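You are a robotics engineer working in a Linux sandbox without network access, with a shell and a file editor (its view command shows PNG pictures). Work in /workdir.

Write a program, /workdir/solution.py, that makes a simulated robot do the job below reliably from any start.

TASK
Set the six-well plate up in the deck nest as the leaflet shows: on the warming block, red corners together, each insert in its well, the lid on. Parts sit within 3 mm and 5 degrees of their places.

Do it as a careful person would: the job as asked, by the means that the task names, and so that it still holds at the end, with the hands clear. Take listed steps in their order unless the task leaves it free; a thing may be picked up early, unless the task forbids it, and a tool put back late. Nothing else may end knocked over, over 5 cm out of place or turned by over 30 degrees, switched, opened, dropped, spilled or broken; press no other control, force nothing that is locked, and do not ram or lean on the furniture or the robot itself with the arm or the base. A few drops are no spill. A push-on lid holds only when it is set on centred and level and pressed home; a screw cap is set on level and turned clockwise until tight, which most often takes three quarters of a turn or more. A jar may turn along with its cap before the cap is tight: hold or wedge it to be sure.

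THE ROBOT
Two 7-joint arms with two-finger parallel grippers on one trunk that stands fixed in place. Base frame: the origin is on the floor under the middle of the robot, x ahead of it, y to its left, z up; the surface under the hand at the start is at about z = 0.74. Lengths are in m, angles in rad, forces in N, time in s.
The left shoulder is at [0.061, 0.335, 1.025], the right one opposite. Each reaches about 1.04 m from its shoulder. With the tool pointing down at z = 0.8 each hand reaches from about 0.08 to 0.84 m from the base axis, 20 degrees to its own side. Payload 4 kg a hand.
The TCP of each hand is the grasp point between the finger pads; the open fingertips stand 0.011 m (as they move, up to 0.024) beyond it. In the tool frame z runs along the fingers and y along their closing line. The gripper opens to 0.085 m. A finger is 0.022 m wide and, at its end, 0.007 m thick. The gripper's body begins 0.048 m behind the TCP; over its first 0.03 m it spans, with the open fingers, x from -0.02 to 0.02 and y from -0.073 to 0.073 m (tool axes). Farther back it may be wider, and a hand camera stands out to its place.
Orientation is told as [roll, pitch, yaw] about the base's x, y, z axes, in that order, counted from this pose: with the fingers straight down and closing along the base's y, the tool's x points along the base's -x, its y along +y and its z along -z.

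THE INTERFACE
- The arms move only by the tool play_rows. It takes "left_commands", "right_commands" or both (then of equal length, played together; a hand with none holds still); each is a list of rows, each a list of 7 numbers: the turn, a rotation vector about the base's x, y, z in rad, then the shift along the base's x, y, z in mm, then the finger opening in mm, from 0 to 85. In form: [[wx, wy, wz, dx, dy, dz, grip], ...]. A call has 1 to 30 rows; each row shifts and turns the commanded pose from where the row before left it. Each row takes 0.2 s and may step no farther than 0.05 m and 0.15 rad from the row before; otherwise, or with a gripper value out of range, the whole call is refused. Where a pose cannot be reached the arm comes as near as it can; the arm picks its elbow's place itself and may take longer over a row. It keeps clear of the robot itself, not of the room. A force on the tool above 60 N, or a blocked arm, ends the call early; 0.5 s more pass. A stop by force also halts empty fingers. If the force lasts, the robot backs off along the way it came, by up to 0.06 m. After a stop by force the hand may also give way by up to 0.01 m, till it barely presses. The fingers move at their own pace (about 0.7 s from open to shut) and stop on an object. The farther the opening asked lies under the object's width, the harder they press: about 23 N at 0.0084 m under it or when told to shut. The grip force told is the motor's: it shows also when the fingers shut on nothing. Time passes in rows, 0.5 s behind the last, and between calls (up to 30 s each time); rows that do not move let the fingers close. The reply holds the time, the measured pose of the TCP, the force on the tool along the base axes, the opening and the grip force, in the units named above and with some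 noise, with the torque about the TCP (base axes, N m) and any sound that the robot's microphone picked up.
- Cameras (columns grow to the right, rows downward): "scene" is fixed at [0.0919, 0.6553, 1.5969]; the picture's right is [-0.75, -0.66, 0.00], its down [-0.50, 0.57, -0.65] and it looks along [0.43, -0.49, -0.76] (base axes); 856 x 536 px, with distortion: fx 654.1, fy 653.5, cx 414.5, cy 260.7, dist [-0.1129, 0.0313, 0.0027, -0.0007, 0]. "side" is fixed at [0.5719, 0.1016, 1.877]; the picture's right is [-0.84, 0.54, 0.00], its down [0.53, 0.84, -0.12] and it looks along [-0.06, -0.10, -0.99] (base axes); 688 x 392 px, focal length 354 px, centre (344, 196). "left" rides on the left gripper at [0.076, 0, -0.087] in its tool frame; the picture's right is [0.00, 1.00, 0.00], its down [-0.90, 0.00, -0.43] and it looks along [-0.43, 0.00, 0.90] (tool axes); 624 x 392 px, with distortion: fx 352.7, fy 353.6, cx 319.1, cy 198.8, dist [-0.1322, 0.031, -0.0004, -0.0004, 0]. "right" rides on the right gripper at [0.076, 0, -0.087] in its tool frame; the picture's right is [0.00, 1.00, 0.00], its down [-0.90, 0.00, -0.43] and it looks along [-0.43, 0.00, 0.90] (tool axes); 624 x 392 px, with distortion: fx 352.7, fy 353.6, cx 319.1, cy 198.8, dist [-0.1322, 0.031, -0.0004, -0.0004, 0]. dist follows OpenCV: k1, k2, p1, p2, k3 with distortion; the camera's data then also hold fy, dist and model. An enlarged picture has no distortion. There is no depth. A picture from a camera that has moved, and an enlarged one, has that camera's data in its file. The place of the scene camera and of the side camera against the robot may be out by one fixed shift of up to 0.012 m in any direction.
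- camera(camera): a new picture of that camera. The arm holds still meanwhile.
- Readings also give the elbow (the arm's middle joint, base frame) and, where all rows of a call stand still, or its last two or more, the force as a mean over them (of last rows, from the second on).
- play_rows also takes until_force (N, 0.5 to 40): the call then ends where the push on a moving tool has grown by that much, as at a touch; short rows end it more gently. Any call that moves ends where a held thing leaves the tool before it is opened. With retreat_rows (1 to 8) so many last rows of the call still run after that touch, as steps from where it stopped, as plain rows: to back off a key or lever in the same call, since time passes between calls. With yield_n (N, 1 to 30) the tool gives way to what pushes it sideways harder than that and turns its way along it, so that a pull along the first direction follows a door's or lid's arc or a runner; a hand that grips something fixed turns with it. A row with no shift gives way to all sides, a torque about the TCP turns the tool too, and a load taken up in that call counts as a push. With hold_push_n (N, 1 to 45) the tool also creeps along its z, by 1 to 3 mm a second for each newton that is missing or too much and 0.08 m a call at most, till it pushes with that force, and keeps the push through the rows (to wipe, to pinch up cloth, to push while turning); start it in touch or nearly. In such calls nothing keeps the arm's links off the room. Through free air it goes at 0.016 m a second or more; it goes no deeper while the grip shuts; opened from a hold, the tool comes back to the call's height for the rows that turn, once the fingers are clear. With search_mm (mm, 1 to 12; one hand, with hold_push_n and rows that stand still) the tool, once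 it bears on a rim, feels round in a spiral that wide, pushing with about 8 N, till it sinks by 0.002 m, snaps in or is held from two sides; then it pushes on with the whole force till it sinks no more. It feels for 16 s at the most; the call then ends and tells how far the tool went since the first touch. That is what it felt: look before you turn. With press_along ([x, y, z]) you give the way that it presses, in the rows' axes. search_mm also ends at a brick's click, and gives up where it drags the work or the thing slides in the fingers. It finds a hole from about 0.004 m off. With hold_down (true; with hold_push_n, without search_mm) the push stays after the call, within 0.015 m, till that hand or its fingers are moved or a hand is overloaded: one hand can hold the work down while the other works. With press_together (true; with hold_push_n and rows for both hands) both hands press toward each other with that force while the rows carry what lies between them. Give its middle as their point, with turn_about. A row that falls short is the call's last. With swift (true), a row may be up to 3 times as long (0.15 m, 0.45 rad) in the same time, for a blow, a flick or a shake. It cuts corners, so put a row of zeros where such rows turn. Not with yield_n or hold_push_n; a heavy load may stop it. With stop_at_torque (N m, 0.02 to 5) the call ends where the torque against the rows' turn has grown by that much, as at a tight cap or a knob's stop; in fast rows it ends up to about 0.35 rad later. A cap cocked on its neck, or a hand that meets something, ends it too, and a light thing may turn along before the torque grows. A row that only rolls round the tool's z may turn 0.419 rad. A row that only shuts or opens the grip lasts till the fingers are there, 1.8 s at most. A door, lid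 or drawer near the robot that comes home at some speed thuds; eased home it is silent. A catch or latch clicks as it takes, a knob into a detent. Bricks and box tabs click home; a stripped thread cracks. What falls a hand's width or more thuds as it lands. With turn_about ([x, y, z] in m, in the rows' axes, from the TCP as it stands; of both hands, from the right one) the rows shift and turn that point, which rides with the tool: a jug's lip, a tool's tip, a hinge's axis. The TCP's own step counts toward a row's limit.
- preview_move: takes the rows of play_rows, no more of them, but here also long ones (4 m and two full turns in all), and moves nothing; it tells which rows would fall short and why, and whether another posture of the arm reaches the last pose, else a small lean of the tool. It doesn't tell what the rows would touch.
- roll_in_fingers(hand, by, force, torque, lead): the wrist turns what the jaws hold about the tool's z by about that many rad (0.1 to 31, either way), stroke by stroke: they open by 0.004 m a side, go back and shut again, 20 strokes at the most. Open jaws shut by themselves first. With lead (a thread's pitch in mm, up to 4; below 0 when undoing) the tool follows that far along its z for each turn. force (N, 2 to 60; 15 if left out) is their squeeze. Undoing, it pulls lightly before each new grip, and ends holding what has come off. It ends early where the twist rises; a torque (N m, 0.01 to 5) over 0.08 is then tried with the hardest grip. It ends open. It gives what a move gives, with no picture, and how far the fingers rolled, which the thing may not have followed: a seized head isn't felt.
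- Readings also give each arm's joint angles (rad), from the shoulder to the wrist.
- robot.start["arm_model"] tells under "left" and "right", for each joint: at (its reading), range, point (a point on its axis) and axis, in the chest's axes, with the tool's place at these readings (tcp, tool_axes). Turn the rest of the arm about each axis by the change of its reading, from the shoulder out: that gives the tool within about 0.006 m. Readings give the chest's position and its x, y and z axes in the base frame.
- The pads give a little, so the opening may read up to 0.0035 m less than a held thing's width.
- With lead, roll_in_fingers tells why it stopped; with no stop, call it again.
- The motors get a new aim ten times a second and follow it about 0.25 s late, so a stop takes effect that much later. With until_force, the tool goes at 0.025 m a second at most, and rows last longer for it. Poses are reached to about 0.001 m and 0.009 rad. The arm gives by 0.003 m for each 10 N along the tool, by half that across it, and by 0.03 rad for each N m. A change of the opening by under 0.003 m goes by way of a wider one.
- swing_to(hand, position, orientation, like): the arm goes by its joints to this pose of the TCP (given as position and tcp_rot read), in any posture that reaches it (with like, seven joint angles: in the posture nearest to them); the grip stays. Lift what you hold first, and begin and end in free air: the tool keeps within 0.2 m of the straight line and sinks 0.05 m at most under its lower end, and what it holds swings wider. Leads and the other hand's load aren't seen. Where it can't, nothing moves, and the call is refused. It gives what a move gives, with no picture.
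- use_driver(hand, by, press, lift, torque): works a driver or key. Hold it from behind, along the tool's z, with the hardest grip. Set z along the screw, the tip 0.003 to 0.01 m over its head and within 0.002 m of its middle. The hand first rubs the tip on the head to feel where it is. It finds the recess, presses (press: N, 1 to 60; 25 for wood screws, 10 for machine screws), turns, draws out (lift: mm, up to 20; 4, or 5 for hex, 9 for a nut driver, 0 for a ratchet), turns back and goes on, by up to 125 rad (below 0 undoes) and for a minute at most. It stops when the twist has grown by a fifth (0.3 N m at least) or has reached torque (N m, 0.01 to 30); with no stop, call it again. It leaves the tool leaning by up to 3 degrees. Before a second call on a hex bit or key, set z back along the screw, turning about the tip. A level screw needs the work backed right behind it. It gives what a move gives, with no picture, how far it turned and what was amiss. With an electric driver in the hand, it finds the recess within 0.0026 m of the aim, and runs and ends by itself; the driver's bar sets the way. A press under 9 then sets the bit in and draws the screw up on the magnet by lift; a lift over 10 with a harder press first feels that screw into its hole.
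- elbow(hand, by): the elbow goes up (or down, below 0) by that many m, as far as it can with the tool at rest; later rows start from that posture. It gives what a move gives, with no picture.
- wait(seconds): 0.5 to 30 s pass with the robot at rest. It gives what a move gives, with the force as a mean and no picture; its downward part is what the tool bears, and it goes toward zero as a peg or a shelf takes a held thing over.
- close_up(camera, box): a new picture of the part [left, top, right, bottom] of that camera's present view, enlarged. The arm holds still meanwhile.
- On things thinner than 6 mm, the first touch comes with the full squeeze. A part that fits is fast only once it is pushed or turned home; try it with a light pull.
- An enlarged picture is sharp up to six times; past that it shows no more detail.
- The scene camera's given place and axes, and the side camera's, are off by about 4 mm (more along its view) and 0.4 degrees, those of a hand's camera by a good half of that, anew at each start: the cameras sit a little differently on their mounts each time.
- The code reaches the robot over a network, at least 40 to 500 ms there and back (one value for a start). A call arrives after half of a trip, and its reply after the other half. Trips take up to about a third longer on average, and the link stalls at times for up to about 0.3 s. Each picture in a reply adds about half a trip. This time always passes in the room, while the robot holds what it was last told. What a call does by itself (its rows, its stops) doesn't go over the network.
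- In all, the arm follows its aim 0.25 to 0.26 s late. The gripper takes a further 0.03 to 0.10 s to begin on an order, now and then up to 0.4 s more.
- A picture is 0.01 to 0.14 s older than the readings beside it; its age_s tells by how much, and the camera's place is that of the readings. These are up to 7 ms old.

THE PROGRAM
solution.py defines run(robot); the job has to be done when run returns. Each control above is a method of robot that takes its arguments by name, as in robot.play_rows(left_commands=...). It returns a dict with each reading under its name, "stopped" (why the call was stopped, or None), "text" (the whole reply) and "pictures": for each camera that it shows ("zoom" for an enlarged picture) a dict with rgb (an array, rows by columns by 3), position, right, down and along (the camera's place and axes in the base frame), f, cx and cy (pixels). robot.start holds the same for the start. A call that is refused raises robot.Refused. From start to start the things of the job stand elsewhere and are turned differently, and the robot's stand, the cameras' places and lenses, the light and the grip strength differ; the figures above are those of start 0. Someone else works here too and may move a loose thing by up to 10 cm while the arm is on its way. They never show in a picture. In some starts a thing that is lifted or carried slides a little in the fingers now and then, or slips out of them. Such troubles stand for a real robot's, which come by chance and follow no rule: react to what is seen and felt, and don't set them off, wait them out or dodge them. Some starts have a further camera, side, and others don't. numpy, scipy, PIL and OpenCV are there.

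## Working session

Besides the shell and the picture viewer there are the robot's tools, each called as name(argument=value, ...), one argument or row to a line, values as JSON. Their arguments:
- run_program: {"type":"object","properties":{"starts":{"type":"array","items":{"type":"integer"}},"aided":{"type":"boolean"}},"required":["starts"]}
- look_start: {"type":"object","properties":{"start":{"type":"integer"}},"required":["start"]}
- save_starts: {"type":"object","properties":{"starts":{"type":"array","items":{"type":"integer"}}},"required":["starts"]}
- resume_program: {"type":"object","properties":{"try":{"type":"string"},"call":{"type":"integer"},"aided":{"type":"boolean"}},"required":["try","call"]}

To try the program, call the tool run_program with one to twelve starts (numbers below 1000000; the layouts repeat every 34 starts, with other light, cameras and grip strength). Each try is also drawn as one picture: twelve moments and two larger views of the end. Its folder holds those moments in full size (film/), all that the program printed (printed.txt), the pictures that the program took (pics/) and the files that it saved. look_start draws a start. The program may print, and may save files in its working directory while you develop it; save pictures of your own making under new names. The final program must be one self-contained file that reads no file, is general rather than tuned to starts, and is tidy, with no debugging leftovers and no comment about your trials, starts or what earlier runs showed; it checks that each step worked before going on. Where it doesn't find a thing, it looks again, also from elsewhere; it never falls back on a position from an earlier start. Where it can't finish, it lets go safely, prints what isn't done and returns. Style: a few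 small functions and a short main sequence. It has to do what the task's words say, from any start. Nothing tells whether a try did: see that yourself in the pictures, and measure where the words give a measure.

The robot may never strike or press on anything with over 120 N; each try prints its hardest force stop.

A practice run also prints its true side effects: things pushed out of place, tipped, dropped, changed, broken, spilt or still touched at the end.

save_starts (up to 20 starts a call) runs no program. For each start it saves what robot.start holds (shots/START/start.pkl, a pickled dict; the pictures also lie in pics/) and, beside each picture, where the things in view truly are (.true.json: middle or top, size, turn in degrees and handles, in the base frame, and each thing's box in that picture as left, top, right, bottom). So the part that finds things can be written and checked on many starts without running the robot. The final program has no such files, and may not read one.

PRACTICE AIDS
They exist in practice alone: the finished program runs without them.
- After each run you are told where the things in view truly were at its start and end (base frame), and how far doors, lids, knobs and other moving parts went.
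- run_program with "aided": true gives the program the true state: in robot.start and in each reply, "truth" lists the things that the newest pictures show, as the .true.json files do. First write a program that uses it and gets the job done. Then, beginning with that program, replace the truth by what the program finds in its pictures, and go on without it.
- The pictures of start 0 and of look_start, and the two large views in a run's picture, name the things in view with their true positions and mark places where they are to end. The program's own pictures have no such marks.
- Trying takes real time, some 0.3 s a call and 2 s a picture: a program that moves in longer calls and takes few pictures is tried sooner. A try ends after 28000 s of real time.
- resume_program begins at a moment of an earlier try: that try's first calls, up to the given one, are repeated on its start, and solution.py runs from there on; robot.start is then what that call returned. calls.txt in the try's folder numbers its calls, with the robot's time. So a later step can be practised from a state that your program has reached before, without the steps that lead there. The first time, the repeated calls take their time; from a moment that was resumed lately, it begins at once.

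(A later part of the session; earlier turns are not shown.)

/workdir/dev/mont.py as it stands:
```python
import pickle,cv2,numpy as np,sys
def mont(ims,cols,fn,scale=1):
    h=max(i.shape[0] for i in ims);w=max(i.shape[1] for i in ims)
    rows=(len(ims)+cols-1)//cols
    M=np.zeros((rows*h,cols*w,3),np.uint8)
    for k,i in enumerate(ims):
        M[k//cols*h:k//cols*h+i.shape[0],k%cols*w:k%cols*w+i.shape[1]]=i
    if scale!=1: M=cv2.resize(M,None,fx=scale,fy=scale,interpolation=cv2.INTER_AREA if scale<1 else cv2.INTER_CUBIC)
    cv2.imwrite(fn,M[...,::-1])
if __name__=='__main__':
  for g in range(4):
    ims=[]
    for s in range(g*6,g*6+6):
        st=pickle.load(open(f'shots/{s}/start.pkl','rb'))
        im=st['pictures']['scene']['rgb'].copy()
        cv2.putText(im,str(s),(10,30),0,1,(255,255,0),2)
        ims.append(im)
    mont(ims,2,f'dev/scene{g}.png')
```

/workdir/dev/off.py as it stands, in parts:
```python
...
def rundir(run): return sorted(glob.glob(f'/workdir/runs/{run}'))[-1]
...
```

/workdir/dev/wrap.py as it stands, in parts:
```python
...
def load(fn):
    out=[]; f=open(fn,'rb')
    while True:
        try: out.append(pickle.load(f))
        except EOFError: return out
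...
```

```bash
cat /workdir/runs/010_start1/log.txt
```

```text
[66 18]   creep 5 touch [ 0.6  1.4 18.7 -0.1 -0.0  0.1] [-0.2, 0.0, -0.2]
[67 21] calibrated 0.71 (560.0,-29.8,738.7 y-89.9 t0.0) ['(752.0,-3.4,740.2 y-82.3 t0.0)', '(764.9,-762.5,740.0 y-89.8 t0.0)']
[67 46] parts [('war', '(421.7,88.5,738.3 y107.0 t0.1)'), ('pla', '(586.6,204.5,738.0 y56.5 t0.1)'), ('blu', '(669.0,-4.0,738.7 y-2.2 t0.0)'), ('blu', '(552.7,-186.6,738.5 y9.1 t0.0)'), ('yel', '(338.1,-340.6,738.6 y5.7 t0.0)'), ('yel', '(378.6,-249.1,738.3 y6.0 t0.0)'), ('gre', '(421.3,-47.5,738.4 y4.6 t0.0)'), ('gre', '(441.0,-111.8,738.8 y10.2 t0.0)'), ('lid', '(771.8,-299.0,738.7 y17.6 t0.0)')]
[67 46] PLAN warming block (421.7,88.5,738.3 y107.0 t0.1) right cost 0.38 0.0 50 [421.7  88.5 762.1   0.1  -0.0 -73.0] -> (560.1,-29.8,784.7 y-89.9 t0.0)
[70 47]   measure warming block 0.61 (421.7,88.5,738.3 y107.0 t0.1) (422.3,88.3,737.6 y107.0 t0.1)
[77 47]   creep 7 there [-0.3 -0.8  0.6  0.1 -0.1 -0.1] [0.4, 1.0, 0.4]
[82 47]   load 0.68 shift 3.4 [-0.0  0.3 -0.3] [-0.5 -1.9 -0.2] gap 49.9
[89 47]   creep 7 touch [ 0.4 -0.7 13.8 -0.3 -0.2 -0.0] [-1.0, -2.4, -1.4]
[97 47]   creep 7 touch [-0.5 -1.1  9.6  0.2  0.5  0.1] [1.1, -2.4, -1.5]
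[101 47]   creep 3 touch [-0.7 -0.7 13.2 -0.0 -0.2  0.1] [1.6, -1.7, -2.7]
[106 48]   load 0.67 shift 5.9 [-0.0  0.1 -2.2] [-0.5 -5.6 -0.2] gap 49.9
[109 48]   load 0.68 shift 11.7 [1.2 0.1 2.0] [-0.6  1.1 -0.1] gap 49.9
[112 49]   load 0.68 shift 11.7 [-0.1  0.2 -2.1] [-0.6 -5.6 -0.2] gap 49.9
[126 49]   creep 14 touch [ 0.9  0.2 11.5  0.1  0.0  0.1] [-1.0, 0.6, -1.4]
[130 49]   creep 3 touch [-0.2 -0.3 11.6 -0.3  0.0 -0.0] [0.7, 0.3, -2.7]
[132 49]   creep 1 touch [-0.5  0.2 11.4 -0.2 -0.0 -0.0] [1.9, 0.9, -2.0]
[137 50]   load 0.77 shift 11.7 [1.2 0.2 1.8] [-0.7  1.2 -0.2] gap 49.9
[140 50]   load 0.67 shift 11.4 [-0.2  0.3 -1.9] [-0.7 -5.7 -0.1] gap 49.9
[143 51]   load 0.75 shift 11.6 [1.2 0.2 1.8] [-0.8  1.3 -0.2] gap 49.9
[148 51]   creep 5 touch [ 1.2 -0.7 16.0  0.0  0.1  0.0] [0.0, 1.0, -2.2]
[152 51]   creep 3 touch [-0.2  0.5 14.3  0.0  0.1  0.0] [0.2, -0.1, -2.4]
[155 51]   creep 2 touch [ 0.1  0.9 14.3  0.0  0.1  0.0] [-0.2, -1.0, -2.2]
[160 52]   load 0.65 shift 12.5 [-0.2  0.1 -2.7] [-0.8 -5.7 -0.2] gap 49.9
[160 52] PRINT Trying again: the warming block cannot be set down as it is held.
[163 53]   load 0.72 shift 12.1 [1.2 0.4 1.2] [-0.8  1.6 -0.2] gap 49.9
[166 53]   load 0.68 shift 10.3 [-0.4  1.2 -0.8] [-0.8 -5.8 -0.1] gap 49.9
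[169 54]   load 0.7 shift 10.4 [1.2 0.5 1.2] [-0.7  1.6 -0.2] gap 49.9
[182 54]   creep 13 touch [-0.1  0.0  2.5  0.1 -0.1  0.1] [1.0, 0.2, -2.4]
[193 56] found warming block (384.9,70.8,737.9 y90.3 t0.0)
[193 56] PLAN warming block (384.9,70.8,737.9 y90.3 t0.0) right cost 0.43 0.0 50 [384.9  70.8 761.7  -0.0  -0.0 -89.7] -> (560.1,-29.8,784.7 y-89.9 t0.0)
[197 56]   measure warming block 0.64 (384.9,70.8,737.9 y90.3 t0.0) (384.7,70.1,737.4 y90.4 t0.0)
[206 56]   creep 9 there [ 0.4  0.2  0.2 -0.4  0.2  0.3] [0.4, -0.4, 0.1]
[211 57]   load 0.78 shift 2.7 [-0.2  0.1  1.4] [-0.4  1.4  0.4] gap 50.2
[220 57]   creep 9 touch [ 1.2  0.8 14.7  0.1 -0.1  0.3] [-0.5, -0.1, -2.0]
[226 57]   creep 5 touch [-0.2  0.4  1.3  0.1  0.1 -0.1] [-0.8, -0.7, -1.8]
[232 58]   measure warming block 0.74 (560.1,-29.8,784.7 y-89.9 t0.0) (559.9,-29.8,783.1 y-89.9 t0.4)
[232 58]   seated [1, 0, 0, 0, 0, 0, 0, 0, 0]
[232 58] PLAN plate (586.6,204.5,738.0 y56.5 t0.1) left cost 0.31 0.0 80.5 [586.6 204.6 758.1  -0.0   0.1  56.5] -> (560.1,-29.8,794.7 y-89.9 t0.0)
[236 58]   measure plate 0.76 (586.6,204.5,738.0 y56.5 t0.1) (587.0,204.5,738.1 y56.5 t0.0)
[243 58]   creep 7 there [ 0.3  0.5 -0.6 -0.1  0.3  0.4] [0.6, 0.4, 0.0]
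[250 60]   load 0.65 shift 0.8 [0.3 0.1 0.7] [-0.0 -0.3  0.3] gap 80.5
[259 60]   creep 9 touch [-0.8  0.7  5.3  0.2 -0.0  0.1] [0.4, -2.6, 1.4]
[262 60]   creep 2 touch [-0.2 -1.0  2.8  0.1 -0.1 -0.3] [-1.0, 1.2, -0.2]
[268 60]   measure plate 0.81 (560.1,-29.8,794.7 y-89.9 t0.0) (559.8,-30.5,794.1 y-90.1 t0.3)
[268 60]   seated [1, 1, 0, 0, 0, 0, 0, 0, 0]
[268 61] PLAN blue insert (669.0,-4.0,738.7 y-2.2 t0.0) left cost 0.57 0.0 28.5 [669.0  -4.0 780.5  -0.0  -0.0 177.8] -> (579.4,8.5,799.1 y-90.1 t0.0)
[271 61]   measure blue insert 0.8 (669.0,-4.0,738.7 y-2.2 t0.0) (669.0,-4.3,738.8 y-1.8 t0.0)
[282 61]   creep 11 there [ 0.1 -0.7  0.3 -0.4  0.1  0.1] [0.2, -0.2, -0.2]
[287 62]   load 0.77 shift 1.0 [-0.3  0.2  0.6] [-0.4  0.1  0.1] gap 28.7
[296 62]   creep 9 touch [-1.0 -0.1  3.8  0.0  0.2 -0.1] [0.0, -0.2, -0.3]
[302 62]   measure blue insert 0.8 (579.4,8.5,799.1 y-90.1 t0.0) (578.4,8.5,799.5 y-90.5 t0.0)
[302 63]   seated [1, 1, 1, 0, 0, 0, 0, 0, 0]
[302 63] PLAN blue insert (552.7,-186.6,738.5 y9.1 t0.0) right cost 0.48 0.0 28.5 [ 552.7 -186.7  780.3    0.0    0.0  -80.9] -> (540.2,-30.5,799.1 y-90.1 t0.0)
[306 64]   measure blue insert 0.73 (552.7,-186.6,738.5 y9.1 t0.0) (552.8,-186.7,738.5 y8.5 t0.0)
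[316 64]   creep 10 there [-0.5 -0.8  0.6  0.0 -0.2 -0.4] [-0.3, -0.6, -0.6]
[321 65]   load 0.72 shift 0.6 [1.2 0.1 0.6] [ 0.0  0.6 -0.3] gap 29.0
[331 65]   creep 10 touch [-0.3 -0.9  3.4  0.2  0.1  0.3] [0.4, 0.0, 0.6]
[337 65]   measure blue insert 0.84 (579.4,8.5,799.1 y-90.1 t0.0) (578.2,8.2,799.4 y-90.5 t0.3)
[337 65]   measure blue insert 0.82 (540.2,-30.5,799.1 y-90.1 t0.0) (539.9,-31.4,799.6 y-90.2 t0.6)
[337 66]   seated [1, 1, 1, 1, 0, 0, 0, 0, 0]
[337 67] PLAN yellow insert (338.1,-340.6,738.6 y5.7 t0.0) right cost 1.82 0.0 28.5 [ 338.1 -340.6  780.4   -0.0    0.0 -114.3] -> (579.3,-30.6,799.1 y-90.1 t0.0)
[340 67]   measure yellow insert 0.04 (338.1,-340.6,738.6 y5.7 t0.0) None
[340 67] PRINT Trying again: the yellow insert is no longer where it was.
[347 68] found yellow insert (268.2,-370.9,738.9 y10.4 t0.0)
[347 70] PLAN yellow insert (268.2,-370.9,738.9 y10.4 t0.0) right cost 1.96 0.0 28.5 [ 268.2 -370.9  780.7   -0.0    0.0 -109.6] -> (579.3,-30.6,799.1 y-90.1 t0.0)
[350 70]   measure yellow insert 0.74 (268.2,-370.9,738.9 y10.4 t0.0) (268.0,-370.6,738.7 y11.4 t0.0)
[395 70] PRINT Trying again: the right arm does not come to rest on its aim.
[402 72] found yellow insert (267.8,-370.7,738.3 y-0.4 t0.0)
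[402 89] PLAN yellow insert (267.8,-370.7,738.3 y-0.4 t0.0) right cost 2.22 0.75 28.5 [ 266.5 -372.0  782.3   -0.0   17.2 -135.4] -> (579.3,-30.6,799.1 y-90.1 t0.0)
[406 89]   measure yellow insert 0.83 (267.8,-370.7,738.3 y-0.4 t0.0) (268.2,-370.8,738.3 y-0.7 t0.0)
[451 89] PRINT Trying again: the right arm does not come to rest on its aim.
[458 90] found yellow insert (268.0,-371.0,738.6 y-0.1 t0.0)
[458 105] PLAN yellow insert (268.0,-371.0,738.6 y-0.1 t0.0) right cost 2.25 0.75 28.5 [ 266.3 -371.4  782.6   -0.0   17.2 -165.1] -> (579.3,-30.6,799.1 y-90.1 t0.0)
[462 105]   measure yellow insert 0.87 (268.0,-371.0,738.6 y-0.1 t0.0) (268.5,-370.5,738.6 y0.4 t0.0)
[507 106] PRINT Trying again: the right arm does not come to rest on its aim.
[513 107] found yellow insert (268.2,-371.0,738.4 y-0.1 t0.0)
[513 108] PLAN yellow insert (268.2,-371.0,738.4 y-0.1 t0.0) right cost 2.15 0.0 28.5 [ 268.2 -371.0  780.2   -0.0    0.0  -75.1] -> (579.3,-30.6,799.1 y-90.1 t0.0)
[516 108]   measure yellow insert 0.74 (268.2,-371.0,738.4 y-0.1 t0.0) (268.1,-370.9,738.5 y-0.9 t0.0)
[561 108] PRINT Trying again: the right arm does not come to rest on its aim.
[568 109] found yellow insert (267.8,-370.8,738.7 y-0.8 t0.0)
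[568 110] PLAN yellow insert (267.8,-370.8,738.7 y-0.8 t0.0) right cost 2.22 0.0 28.5 [ 267.8 -370.8  780.5   -0.0   -0.0 -195.8] -> (579.3,-30.6,799.1 y-90.1 t0.0)
[572 110]   measure yellow insert 0.78 (267.8,-370.8,738.7 y-0.8 t0.0) (268.1,-370.8,738.5 y0.1 t0.0)
[617 110] PRINT Trying again: the right arm does not come to rest on its aim.
[624 112] found yellow insert (268.0,-370.9,738.4 y0.9 t0.0)
[624 126] PLAN yellow insert (268.0,-370.9,738.4 y0.9 t0.0) right cost 2.51 0.75 28.5 [ 267.6 -372.6  782.4   -0.0   17.2 -104.1] -> (579.3,-30.6,799.1 y-90.1 t0.0)
[627 127]   measure yellow insert 0.75 (268.0,-370.9,738.4 y0.9 t0.0) (268.4,-370.5,738.5 y1.6 t0.0)
[636 127]   creep 9 there [ 0.4  0.0  0.6  0.1 -0.0  0.1] [0.1, -0.1, 0.2]
[642 128]   load 0.77 shift 0.7 [-0.2  0.0  0.7] [0.1 0.0 0.2] gap 28.4
[652 128]   creep 10 touch [ 0.6 -0.0  3.5 -0.0  0.2  0.1] [-0.1, -0.4, 0.3]
[658 128]   measure blue insert 0.8 (579.4,8.5,799.1 y-90.1 t0.0) (578.7,7.7,799.5 y-90.0 t0.1)
[658 128]   measure blue insert 0.83 (540.2,-30.5,799.1 y-90.1 t0.0) (540.5,-32.1,799.9 y-90.1 t0.3)
[658 129]   measure yellow insert 0.89 (579.3,-30.6,799.1 y-90.1 t0.0) (580.2,-30.7,799.3 y-90.2 t0.5)
[658 129]   seated [1, 1, 1, 1, 1, 0, 0, 0, 0]
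[658 129] PLAN yellow insert (378.6,-249.1,738.3 y6.0 t0.0) right cost 0.68 0.0 28.5 [ 378.6 -249.1  780.1   -0.0   -0.0 -204.0] -> (540.1,-69.6,799.1 y-90.1 t0.0)
[661 129]   measure yellow insert 0.76 (378.6,-249.1,738.3 y6.0 t0.0) (378.0,-248.8,738.4 y6.9 t0.0)
[674 129]   creep 13 there [ 0.2 -0.7 -0.4  0.0  0.1 -0.2] [0.0, 0.4, 0.3]
[679 130]   load 0.73 shift 0.4 [-0.3  0.1  0.5] [ 0.0  0.0 -0.1] gap 28.0
[688 131]   creep 9 touch [ 0.2  0.7  3.7 -0.2  0.2  0.4] [0.8, 0.9, -0.2]
[694 131]   measure blue insert 0.77 (579.4,8.5,799.1 y-90.1 t0.0) (578.3,8.5,799.0 y-90.1 t0.1)
[694 131]   measure blue insert 0.82 (540.2,-30.5,799.1 y-90.1 t0.0) (539.8,-31.9,799.3 y-90.2 t0.7)
[694 132]   measure yellow insert 0.82 (579.3,-30.6,799.1 y-90.1 t0.0) (579.4,-30.1,799.2 y-89.8 t0.4)
[694 132]   measure yellow insert 0.83 (540.1,-69.6,799.1 y-90.1 t0.0) (540.3,-69.4,799.7 y-90.0 t0.5)
[694 132]   seated [1, 1, 1, 1, 1, 1, 0, 0, 0]
[694 154] PLAN green insert (421.3,-47.5,738.4 y4.6 t0.0) right cost 2.13 0.75 28.5 [ 421.2  -45.7  782.4   -0.0   17.2 -265.4] -> (579.2,-69.7,799.0 y-90.1 t0.0)
[697 154]   measure green insert 0.73 (421.3,-47.5,738.4 y4.6 t0.0) (421.2,-47.4,738.5 y4.1 t0.0)
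[707 154]   creep 10 there [ 0.3  0.4 -0.6 -0.3 -0.0 -0.1] [0.2, 0.8, 0.3]
[712 156]   load 0.72 shift 0.5 [0.8 0.3 0.7] [-0.5  0.1  0.3] gap 27.6
[720 156]   creep 8 touch [-0.2  0.8  3.5  0.0 -0.1 -0.0] [0.7, -0.3, 0.8]
[726 156]   measure blue insert 0.84 (579.4,8.5,799.1 y-90.1 t0.0) (578.6,7.8,799.6 y-89.8 t0.3)
[726 156]   measure blue insert 0.82 (540.2,-30.5,799.1 y-90.1 t0.0) (540.5,-32.0,799.7 y-90.0 t0.8)
[726 157]   measure yellow insert 0.81 (579.3,-30.6,799.1 y-90.1 t0.0) (579.9,-30.6,799.4 y-90.3 t0.3)
[726 157]   measure yellow insert 0.82 (540.1,-69.6,799.1 y-90.1 t0.0) (540.7,-69.2,799.6 y-89.7 t0.3)
[726 157]   measure green insert 0.86 (579.2,-69.7,799.0 y-90.1 t0.0) (579.3,-68.8,799.5 y-90.0 t0.3)
[726 157]   seated [1, 1, 1, 1, 1, 1, 1, 0, 0]
[726 161] PLAN green insert (441.0,-111.8,738.8 y10.2 t0.0) right cost 1.67 0.0 28.5 [ 441.0 -111.8  780.6   -0.0   -0.0 -184.8] -> (540.3,8.6,799.1 y-90.1 t0.0)
[729 161]   measure green insert 0.72 (441.0,-111.8,738.8 y10.2 t0.0) (440.8,-111.8,738.6 y10.3 t0.0)
[740 161]   creep 11 there [-0.6 -0.5 -0.0  0.0  0.1  0.0] [0.0, 0.5, 0.1]
[745 162]   load 0.79 shift 0.6 [0.3 0.1 0.3] [-0.0  0.2  0.0] gap 29.2
[758 163]   creep 13 touch [-1.1  0.2  3.4 -0.2  0.2 -0.2] [-0.2, 0.2, 0.2]
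[764 163]   measure blue insert 0.82 (579.4,8.5,799.1 y-90.1 t0.0) (578.4,8.3,799.5 y-90.3 t0.7)
[764 163]   measure blue insert 0.77 (540.2,-30.5,799.1 y-90.1 t0.0) (540.3,-32.1,799.8 y-90.1 t1.3)
[764 163]   measure yellow insert 0.86 (579.3,-30.6,799.1 y-90.1 t0.0) (579.8,-30.2,799.6 y-90.0 t0.3)
[764 164]   measure yellow insert 0.86 (540.1,-69.6,799.1 y-90.1 t0.0) (540.6,-69.3,799.3 y-90.0 t0.3)
[764 164]   measure green insert 0.81 (579.2,-69.7,799.0 y-90.1 t0.0) (579.1,-68.4,799.6 y-90.0 t0.3)
[764 164]   measure green insert 0.82 (540.3,8.6,799.1 y-90.1 t0.0) (539.6,9.1,799.7 y-90.8 t0.2)
[764 164]   seated [1, 1, 1, 1, 1, 1, 1, 1, 0]
[764 166] PLAN lid (771.8,-299.0,738.7 y17.6 t0.0) right cost 1.07 0.38 14 [ 770.9 -299.3  798.7   -0.0    8.6 -162.4] -> (559.8,-30.6,799.6 y-90.1 t0.0)
[767 166]   measure lid 0.43 (771.8,-299.0,738.7 y17.6 t0.0) (772.1,-298.7,738.4 y17.8 t0.0)
[776 166]   creep 9 there [-0.6 -0.0 -0.1  0.2 -0.2  0.2] [-0.8, -0.5, -0.5]
[781 167]   load 0.51 shift 5.9 [1.0 0.0 3.5] [ 0.2  2.0 -0.3] gap 13.9
[784 169]   load 0.52 shift 1.1 [1.7 0.1 3.4] [ 0.3  2.1 -0.6] gap 13.9
[789 169]   creep 5 touch [-0.5  0.7 16.4  0.1  0.1  0.2] [-0.6, 0.1, 0.5]
[792 169]   creep 2 touch [-0.3  0.0 16.0  0.1  0.3 -0.1] [-0.2, 0.5, 0.1]
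[794 169]   creep 1 touch [-0.6  0.1 16.1  0.1  0.2 -0.1] [-0.3, -0.5, -0.4]
[799 170]   load 0.45 shift 1.7 [2.6 0.0 3.2] [ 0.3  1.4 -0.6] gap 13.9
[809 170]   creep 10 touch [-0.0 -0.2 15.9  0.1  0.0  0.3] [-0.4, 0.1, -0.3]
[811 170]   creep 1 touch [ 0.5  1.8 15.5  0.1  0.0  0.3] [-0.3, 2.5, -1.8]
[820 170]   creep 8 touch [ 0.4 -1.0  5.0 -0.2 -0.1  0.0] [0.6, 1.8, 0.9]
[825 171]   load 0.48 shift 4.9 [ 3.8 -0.1  2.1] [ 0.4  4.6 -0.4] gap 13.9
[828 172]   load 0.49 shift 2.7 [ 2.1 -0.1  2.2] [ 0.4  5.6 -0.5] gap 13.9
[836 172]   creep 8 touch [ 1.1 -0.4 18.1  0.1 -0.2  0.1] [0.4, 0.4, -0.5]
[839 172]   creep 2 touch [-0.5 -0.5 15.2  0.1 -0.2  0.1] [-1.3, 0.5, 1.1]
[841 172]   creep 1 touch [-0.4  0.1 16.1  0.1 -0.0  0.1] [0.1, 0.0, -1.2]
[846 173]   load 0.46 shift 5.8 [5.1 0.1 1.1] [ 0.3  3.4 -0.7] gap 13.9
[849 175]   load 0.45 shift 4.5 [ 2.5 -0.1  2.6] [0.2 4.2 0.0] gap 13.9
[852 176]   load 0.47 shift 2.4 [ 3.5 -0.3  2.3] [0.3 3.3 0.4] gap 13.9
[863 176]   creep 11 touch [-0.1 -0.2  3.4 -0.0 -0.2  0.0] [0.4, 0.3, 0.5]
[869 176]   measure lid 0.61 (559.8,-30.6,799.6 y-90.1 t0.0) (560.6,-29.6,804.5 y-89.7 t2.9)
[869 176]   seated [1, 1, 1, 1, 1, 1, 1, 1, 0]
[875 179] found lid (559.2,-30.3,800.1 y90.2 t0.0)
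[875 180] PLAN lid (559.2,-30.3,800.1 y90.2 t0.0) left cost 1.22 0.0 14 [559.2 -30.3 858.7  -0.0  -0.0  90.2] -> (559.8,-30.6,799.6 y-90.1 t0.0)
[879 180]   measure lid 0.51 (559.2,-30.3,800.1 y90.2 t0.0) (559.0,-31.4,799.9 y90.3 t0.0)
[891 180]   creep 12 there [-0.8 -0.4 -0.5  0.1  0.3 -0.3] [-0.3, -0.1, -0.4]
[896 181]   load 0.5 shift 1.0 [-1.0 -0.1 -0.0] [ 0.1 -0.1  0.0] gap 14.2
[906 181]   creep 10 touch [ 0.0 -0.6 17.1 -0.0  0.0  0.1] [0.0, 0.2, 0.0]
[912 181]   creep 5 touch [ 1.4 -0.4  3.1  0.2  0.1  0.1] [-0.3, 0.3, -0.4]
[918 182]   measure lid 0.63 (559.8,-30.6,799.6 y-90.1 t0.0) (559.4,-31.4,800.6 y-89.8 t2.3)
[918 182]   seated [1, 1, 1, 1, 1, 1, 1, 1, 0]
[925 185] found lid (560.4,-31.5,799.5 y90.2 t0.0)
[925 185] PLAN lid (560.4,-31.5,799.5 y90.2 t0.0) left cost 1.26 0.0 14 [560.4 -31.5 858.0   0.0  -0.0  90.2] -> (559.8,-30.6,799.6 y-90.1 t0.0)
[929 186]   measure lid 0.53 (560.4,-31.5,799.5 y90.2 t0.0) (561.1,-31.4,799.7 y90.1 t0.0)
[935 186]   creep 6 there [-0.2  0.1 -0.2  0.1 -0.1  0.0] [1.2, 0.3, -0.2]
[940 187]   load 0.51 shift 0.4 [-0.0 -0.1  0.0] [ 0.2 -0.0  0.1] gap 13.8
[948 187]   creep 8 touch [ 0.2 -0.4 17.3  0.2 -0.1 -0.3] [-0.7, -0.6, 0.0]
[953 187]   creep 4 touch [ 1.0 -0.4  3.2 -0.1 -0.1 -0.3] [1.2, -0.7, -0.2]
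[959 188]   measure lid 0.66 (559.8,-30.6,799.6 y-90.1 t0.0) (560.8,-30.8,798.5 y-90.8 t2.5)
[959 188]   seated [1, 1, 1, 1, 1, 1, 1, 1, 0]
[966 191] found lid (560.5,-29.8,800.2 y90.1 t0.0)
[966 191] PLAN lid (560.5,-29.8,800.2 y90.1 t0.0) left cost 1.22 0.0 14 [560.5 -29.8 858.8   0.0   0.0  90.1] -> (559.8,-30.6,799.6 y-90.1 t0.0)
[970 192]   measure lid 0.69 (560.5,-29.8,800.2 y90.1 t0.0) (560.2,-30.9,799.9 y89.8 t0.0)
[983 192]   creep 13 there [-0.2  0.8 -0.3  0.1  0.3  0.3] [-0.3, 0.1, -0.7]
[988 193]   load 0.47 shift 0.5 [ 0.2 -0.1  0.0] [ 0.2 -0.4  0.2] gap 14.1
[995 193]   creep 7 touch [-0.3  0.1  3.3  0.1  0.1 -0.3] [0.1, 0.3, -0.7]
[1001 193]   measure lid 0.62 (559.8,-30.6,799.6 y-90.1 t0.0) (560.3,-29.0,797.3 y-90.2 t0.9)
[1001 193]   seated [1, 1, 1, 1, 1, 1, 1, 1, 0]
[1008 197] found lid (559.8,-29.9,800.0 y89.7 t0.0)
[1008 197] PLAN lid (559.8,-29.9,800.0 y89.7 t0.0) left cost 1.23 0.0 14 [559.8 -29.9 858.6  -0.0  -0.0  89.7] -> (559.8,-30.6,799.6 y-90.1 t0.0)
[1012 198]   measure lid 0.62 (559.8,-29.9,800.0 y89.7 t0.0) (559.4,-30.8,799.6 y89.8 t0.0)
[1024 198]   creep 12 there [ 0.0  0.0  0.5 -0.1 -0.1 -0.1] [-0.7, 0.0, 0.9]
[1029 199]   load 0.4 shift 6.6 [ 1.8 -0.2  3.3] [0.2 3.1 0.3] gap 13.9
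[1032 200]   load 0.51 shift 6.2 [0.3 0.0 0.5] [0.1 0.4 0.2] gap 13.9
[1035 201]   load 0.5 shift 0.8 [0.0 0.1 0.3] [-0.1  0.0  0.1] gap 13.9
[1043 201]   creep 8 touch [ 1.0  0.0 17.1  0.0  0.1 -0.3] [-0.4, 0.2, -0.2]
[1049 201]   creep 5 touch [-0.3 -0.4  3.2 -0.1  0.1  0.2] [-0.3, 0.0, 0.0]
[1055 201]   measure lid 0.63 (559.8,-30.6,799.6 y-90.1 t0.0) (560.8,-31.5,799.5 y-90.5 t2.2)
[1055 201]   seated [1, 1, 1, 1, 1, 1, 1, 1, 0]
[1062 205] found lid (559.8,-31.2,799.9 y90.2 t0.0)
[1062 205] PLAN lid (559.8,-31.2,799.9 y90.2 t0.0) left cost 1.23 0.0 14 [559.8 -31.2 858.5  -0.0  -0.0  90.2] -> (559.8,-30.6,799.6 y-90.1 t0.0)
[1066 206]   measure lid 0.69 (559.8,-31.2,799.9 y90.2 t0.0) (559.7,-31.1,799.7 y90.1 t0.0)
[1077 206]   creep 11 there [ 0.2 -0.4 -0.2  0.0 -0.3 -0.1] [0.3, 0.0, 0.1]
[1082 207]   load 0.45 shift 0.3 [-0.4 -0.0 -0.4] [ 0.1  0.3 -0.1] gap 14.0
[1092 207]   creep 10 touch [ 0.2 -0.6  3.3  0.1  0.0  0.1] [-0.6, 1.6, -0.9]
[1098 208]   measure lid 0.62 (559.8,-30.6,799.6 y-90.1 t0.0) (558.8,-31.4,800.4 y-90.0 t1.5)
[1098 208]   seated [1, 1, 1, 1, 1, 1, 1, 1, 1]
[1100 208] PRINT The plate is set up.
```

```bash
cd /workdir/dev && cat > t4.py <<'E'
from off import *
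rec=load(rundir('010_start1')+'/rec.pkl')
def dump(a,b,h):
    for n in range(a,b):
        name,kw,r=rec[n]
        if name=='play_rows' and h+'_commands' in kw:
            rows=np.array(kw[h+'_commands']); p=[x[2] for x in rec[:n] if h+'_position' in x[2]][-1]
            d=(np.array(r[h+'_position'])-p[h+'_position'])*1000
            print(n,len(rows),'cmd',rows[:,3:6].sum(0),rows[:,:3].sum(0)*1000,'got',d,(np.array(r[h+'_tcp_rot'])-p[h+'_tcp_rot'])*1000,'z',r[h+'_position'][2],r[h+'_wrist_force'],r[h+'_finger_gap'],round(r['clock']-p['clock'],1),(r['stopped'] or '')[:200])
dump(60,68,'right'); dump(60,68,'left'); print(); dump(351,360,'right'); print(rec[360][2]['right_joint angles']); dump(897,913,'left')
print(rec[66][2]['text'][:1500])
E
python t4.py
```

```text
61 27 cmd [ 239.1  428.8 -224.1] [  -2.0    0.1 -166.4] got [ 240.6  426.7 -226.6] [   4.0   -4.0 -160.0] z 0.8338 [-0.7, 0.0, -0.3] 0.0199 6.0 
62 1 cmd [-1.6  1.9  0.0] [ 2.0  2.3 -6.5] got [-2.1  1.8  0.3] [ 0.0  0.0 -9.0] z 0.8341 [0.2, 0.9, -0.5] 0.0199 0.8 
63 2 cmd [ 0.5  0.1 -8.0] [2.1 2.3 2.5] got [ 0.7  0.3 -6.8] [-8.0  2.0  0.0] z 0.8273 [-0.2, 0.2, -0.3] 0.0199 1.0 
64 2 cmd [-0.2 -0.2 -8.0] [ 0.0 -5.7  2.5] got [-0.5 -0.2 -7.6] [8.0 6.0 0.0] z 0.8197 [-0.1, -0.9, 0.3] 0.0199 0.9 
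65 2 cmd [ 0.3 -0.0 -8.0] [-5.9  2.3  2.6] got [ 0.7  0.9 -8.1] [ 0.0 -8.0  9.0] z 0.8116 [-1.1, 0.5, -0.1] 0.0199 1.0 
66 2 cmd [-0.4 -0.9 -8.0] [ 2.0  2.3 -6.5] got [ 0.2  0.5 -1.6] [-4.0  2.0 -5.0] z 0.81 [-0.2, 0.0, -0.2] 0.0199 1.2 stopped in row 2 (right hand): the force on the tool changed by as much as was asked; the commanded pose now lies on the row's line, as far along as the tool got
67 3 cmd [-0.6 -1.4 61.3] [ 0.0 -1.7 -1.5] got [-1.6 -0.2 61.9] [2.0 0.0 0.0] z 0.8719 [-0.5, 0.1, 0.0] 0.0199 1.2 
60 14 cmd [-76.4 166.2   0.0] [   -0.4    -0.8 -1063.1] got [-76.5 164.6  -1.8] [   -6.0    -3.0 -1059.0] z 1.0615 [0.0, -0.1, 0.7] 0.0852 3.4 

351 2 cmd [1.0 1.0 0.0] [-0.5 -1.9 15.5] got [ 1.3  1.3 -0.2] [0.0 0.0 9.0] z 0.8195 [-0.2, -0.5, 0.3] 0.0448 1.4 
352 2 cmd [-0.3 -0.3 -8.0] [-0.5 -1.9  6.5] got [ 1.0  0.0 -6.5] [-5.0  4.0  8.0] z 0.813 [0.2, -0.2, 0.7] 0.0448 1.3 
353 1 cmd [-1.3 -0.3  0.0] [-5.9 -5.3 -1.5] got [0.0 0.0 0.0] [0.0 0.0 0.0] z 0.813 [0.6, -0.4, 0.5] 0.0448 0.7 
354 1 cmd [-1.3 -0.3  0.0] [-5.9 -5.3 -1.5] got [-0.2  0.0  0.1] [11.0 -5.0  0.0] z 0.8131 [-0.5, 0.3, 0.3] 0.0448 0.8 
355 1 cmd [-1.1 -0.3  0.0] [ 2.3  3.5 -1.5] got [-1.0  0.3  0.2] [-7.0 -4.0  2.0] z 0.8133 [-0.7, 0.1, 0.3] 0.0448 1.0 
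356 2 cmd [-0.1 -0.6 -8.0] [ 3.9 -4.4 -3.5] got [-0.1  0.0 -0.1] [-2.0  0.0  0.0] z 0.8132 [-0.5, 0.1, -0.8] 0.0448 0.8 
357 2 cmd [ 0.0 -0.6 -8.0] [ 3.3 -6.3 -3.5] got [ 3.5 -0.9 -7.3] [-2.0  9.0 -9.0] z 0.8059 [0.3, 0.0, -0.4] 0.0448 1.3 
358 2 cmd [-3.5  0.3  0.0] [-5.9 -5.3  5.5] got [0.0 0.0 0.0] [0.0 0.0 0.0] z 0.8059 [0.5, 0.0, 0.6] 0.0448 0.7 
359 2 cmd [-3.5  0.3  0.0] [-5.9 -5.3  5.5] got [-1.0 -0.1  0.9] [2.0 0.0 9.0] z 0.8068 [-0.4, -0.5, 0.1] 0.0448 1.2 
[-1.094, 0.984, -1.508, 2.531, 1.244, 1.061, -0.08]
897 1 cmd [ 0.7 -1.2  0.0] [2.4 2.3 6.7] got [-0.1  0.0 -0.2] [2.0 0.0 9.0] z 0.8981 [0.8, -0.1, -0.5] 0.0142 2.0 
898 1 cmd [ 0.8 -1.2  0.0] [ 2.4  0.3 -2.3] got [ 0.4 -1.5 -0.2] [-2.0 -9.0  0.0] z 0.8979 [-0.4, 0.6, -0.7] 0.0142 0.8 
899 2 cmd [ 0.4  0.3 -8.0] [-6.6  2.3 -2.3] got [ 1.5 -0.3 -7.6] [9.0 9.0 0.0] z 0.8903 [1.1, 0.8, -0.5] 0.0142 1.0 
900 1 cmd [-1.1  0.6  0.0] [ 2.4 -6.7 -2.3] got [-2.3  1.0 -0.1] [-9.0  0.0 -9.0] z 0.8902 [0.3, -0.5, 0.3] 0.0142 0.8 
901 1 cmd [ 1.2 -0.4  0.0] [2.4 2.3 6.7] got [ 1.5 -1.2  0.2] [ 0.0 -9.0  9.0] z 0.8904 [0.0, -0.5, 0.1] 0.0142 0.8 
902 1 cmd [-0.3  0.8  0.0] [-6.6  2.3 -2.3] got [-0.1 -0.4 -0.2] [0.0 8.0 0.0] z 0.8902 [0.2, -0.3, -1.1] 0.0142 0.8 
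903 1 cmd [-0.2  1.2  0.0] [ 1.4  2.3 -2.3] got [-0.3  2.0  0.5] [0.0 0.0 0.0] z 0.8907 [-0.4, -0.3, -0.2] 0.0142 0.8 
904 2 cmd [ 0.1 -0.8 -8.0] [ 1.4  2.3 -2.3] got [ 0.2 -0.4 -8.5] [ 9.0  1.0 -9.0] z 0.8822 [-0.1, -1.0, 0.0] 0.0142 0.9 
905 2 cmd [-0.1 -0.4 -8.0] [ 2.3 -6.7  6.7] got [-0.4 -1.1 -9.1] [-9.0 -1.0  9.0] z 0.8731 [-0.1, -0.4, -0.7] 0.0142 1.0 
906 2 cmd [ 0.3  0.7 -8.0] [ 1.4  2.3 -2.3] got [ 0.3  0.1 -0.9] [ 2.0 -1.0  0.0] z 0.8722 [0.0, 0.2, 0.0] 0.0142 1.1 stopped in row 2 (left hand): the force on the tool changed by as much as was asked; the commanded pose now lies on the row's line, as far along as the tool got
907 1 cmd [0.0 0.0 3.0] [0.0 0.0 0.0] got [-0.2 -0.3  3.2] [-2.0  1.0  0.0] z 0.8754 [-0.6, 0.4, -1.1] 0.0142 0.8 
908 1 cmd [0.2 0.9 0.0] [ 1.4  2.3 -2.3] got [0.5 1.1 0.0] [ 8.0 -8.0  0.0] z 0.8754 [-0.1, 0.8, -0.2] 0.0142 0.8 
909 2 cmd [-0.3 -0.2 -8.0] [-6.6 -5.7 -2.4] got [-1.2  0.2 -8.1] [-8.0  8.0 -9.0] z 0.8673 [0.3, 0.4, -0.6] 0.0142 0.9 
910 1 cmd [ 0.9 -0.4  0.0] [1.4 2.3 6.7] got [ 0.9 -0.1  1.2] [0.0 0.0 9.0] z 0.8685 [0.6, 0.8, -1.0] 0.0142 0.8 
911 2 cmd [-0.0 -0.3 -8.0] [ 1.4  2.3 -2.3] got [-0.6 -0.8 -8.7] [0.0 0.0 0.0] z 0.8598 [-0.5, 0.7, -0.1] 0.0142 1.0 
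912 2 cmd [ 0.6  0.5 -4.7] [ 1.4  2.3 -2.3] got [ 2.0  0.1 -1.6] [6.0 0.0 0.0] z 0.8582 [-0.3, 0.3, -0.4] 0.0142 1.3 stopped in row 2 (left hand): the force on the tool changed by as much as was asked; the commanded pose now lies on the row's line, as far along as the tool got
clock: 140.1
left_position: [0.318, 0.4616, 1.0615]
left_tcp_rot: [0.0, -0.001, 1.407]
left_wrist_force: [0.3, -0.2, 0.0]
left_wrist_torque: [-0.04, -0.03, 0.02]
left_finger_gap: 0.0852
left_grasp_force: 0.0
left_joint angles: [-0.026, -0.056, 0.426, 1.861, 0.024, 1.332, 2.182]
left_elbow: [0.0401, 0.3337, 1.4472]
right_position: [0.5595, -0.0273, 0.81]
right_tcp_rot: [-0.002, 0.0, -1.572]
right_wrist_force: [-0.2, 0.0, -0.2]
right_wrist_torque: [0.01, 0.02, -0.03]
right_finger_gap: 0.0199
right_grasp_force: 0.1
right_joint angles: [0.452, 0.887, -0.176, 1.279, 0.162, 0.99, 0.916]
right_elbow: [0.357, -0.1923, 1.2914]
right joints allow a turn about the tool's z of: [4.712, -2.618]
chest position: [0.0, -0.0001, 1.0248]
chest axes: [[1.0, 0.0, 0.0], [0.0, 1.0, 0.0], [0.0, 0.0, 1.0]]
stopped in row 2 (right hand): the force on the tool changed by as much as was asked; the commanded pose now lies on the row's line, as far along as the tool got
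```

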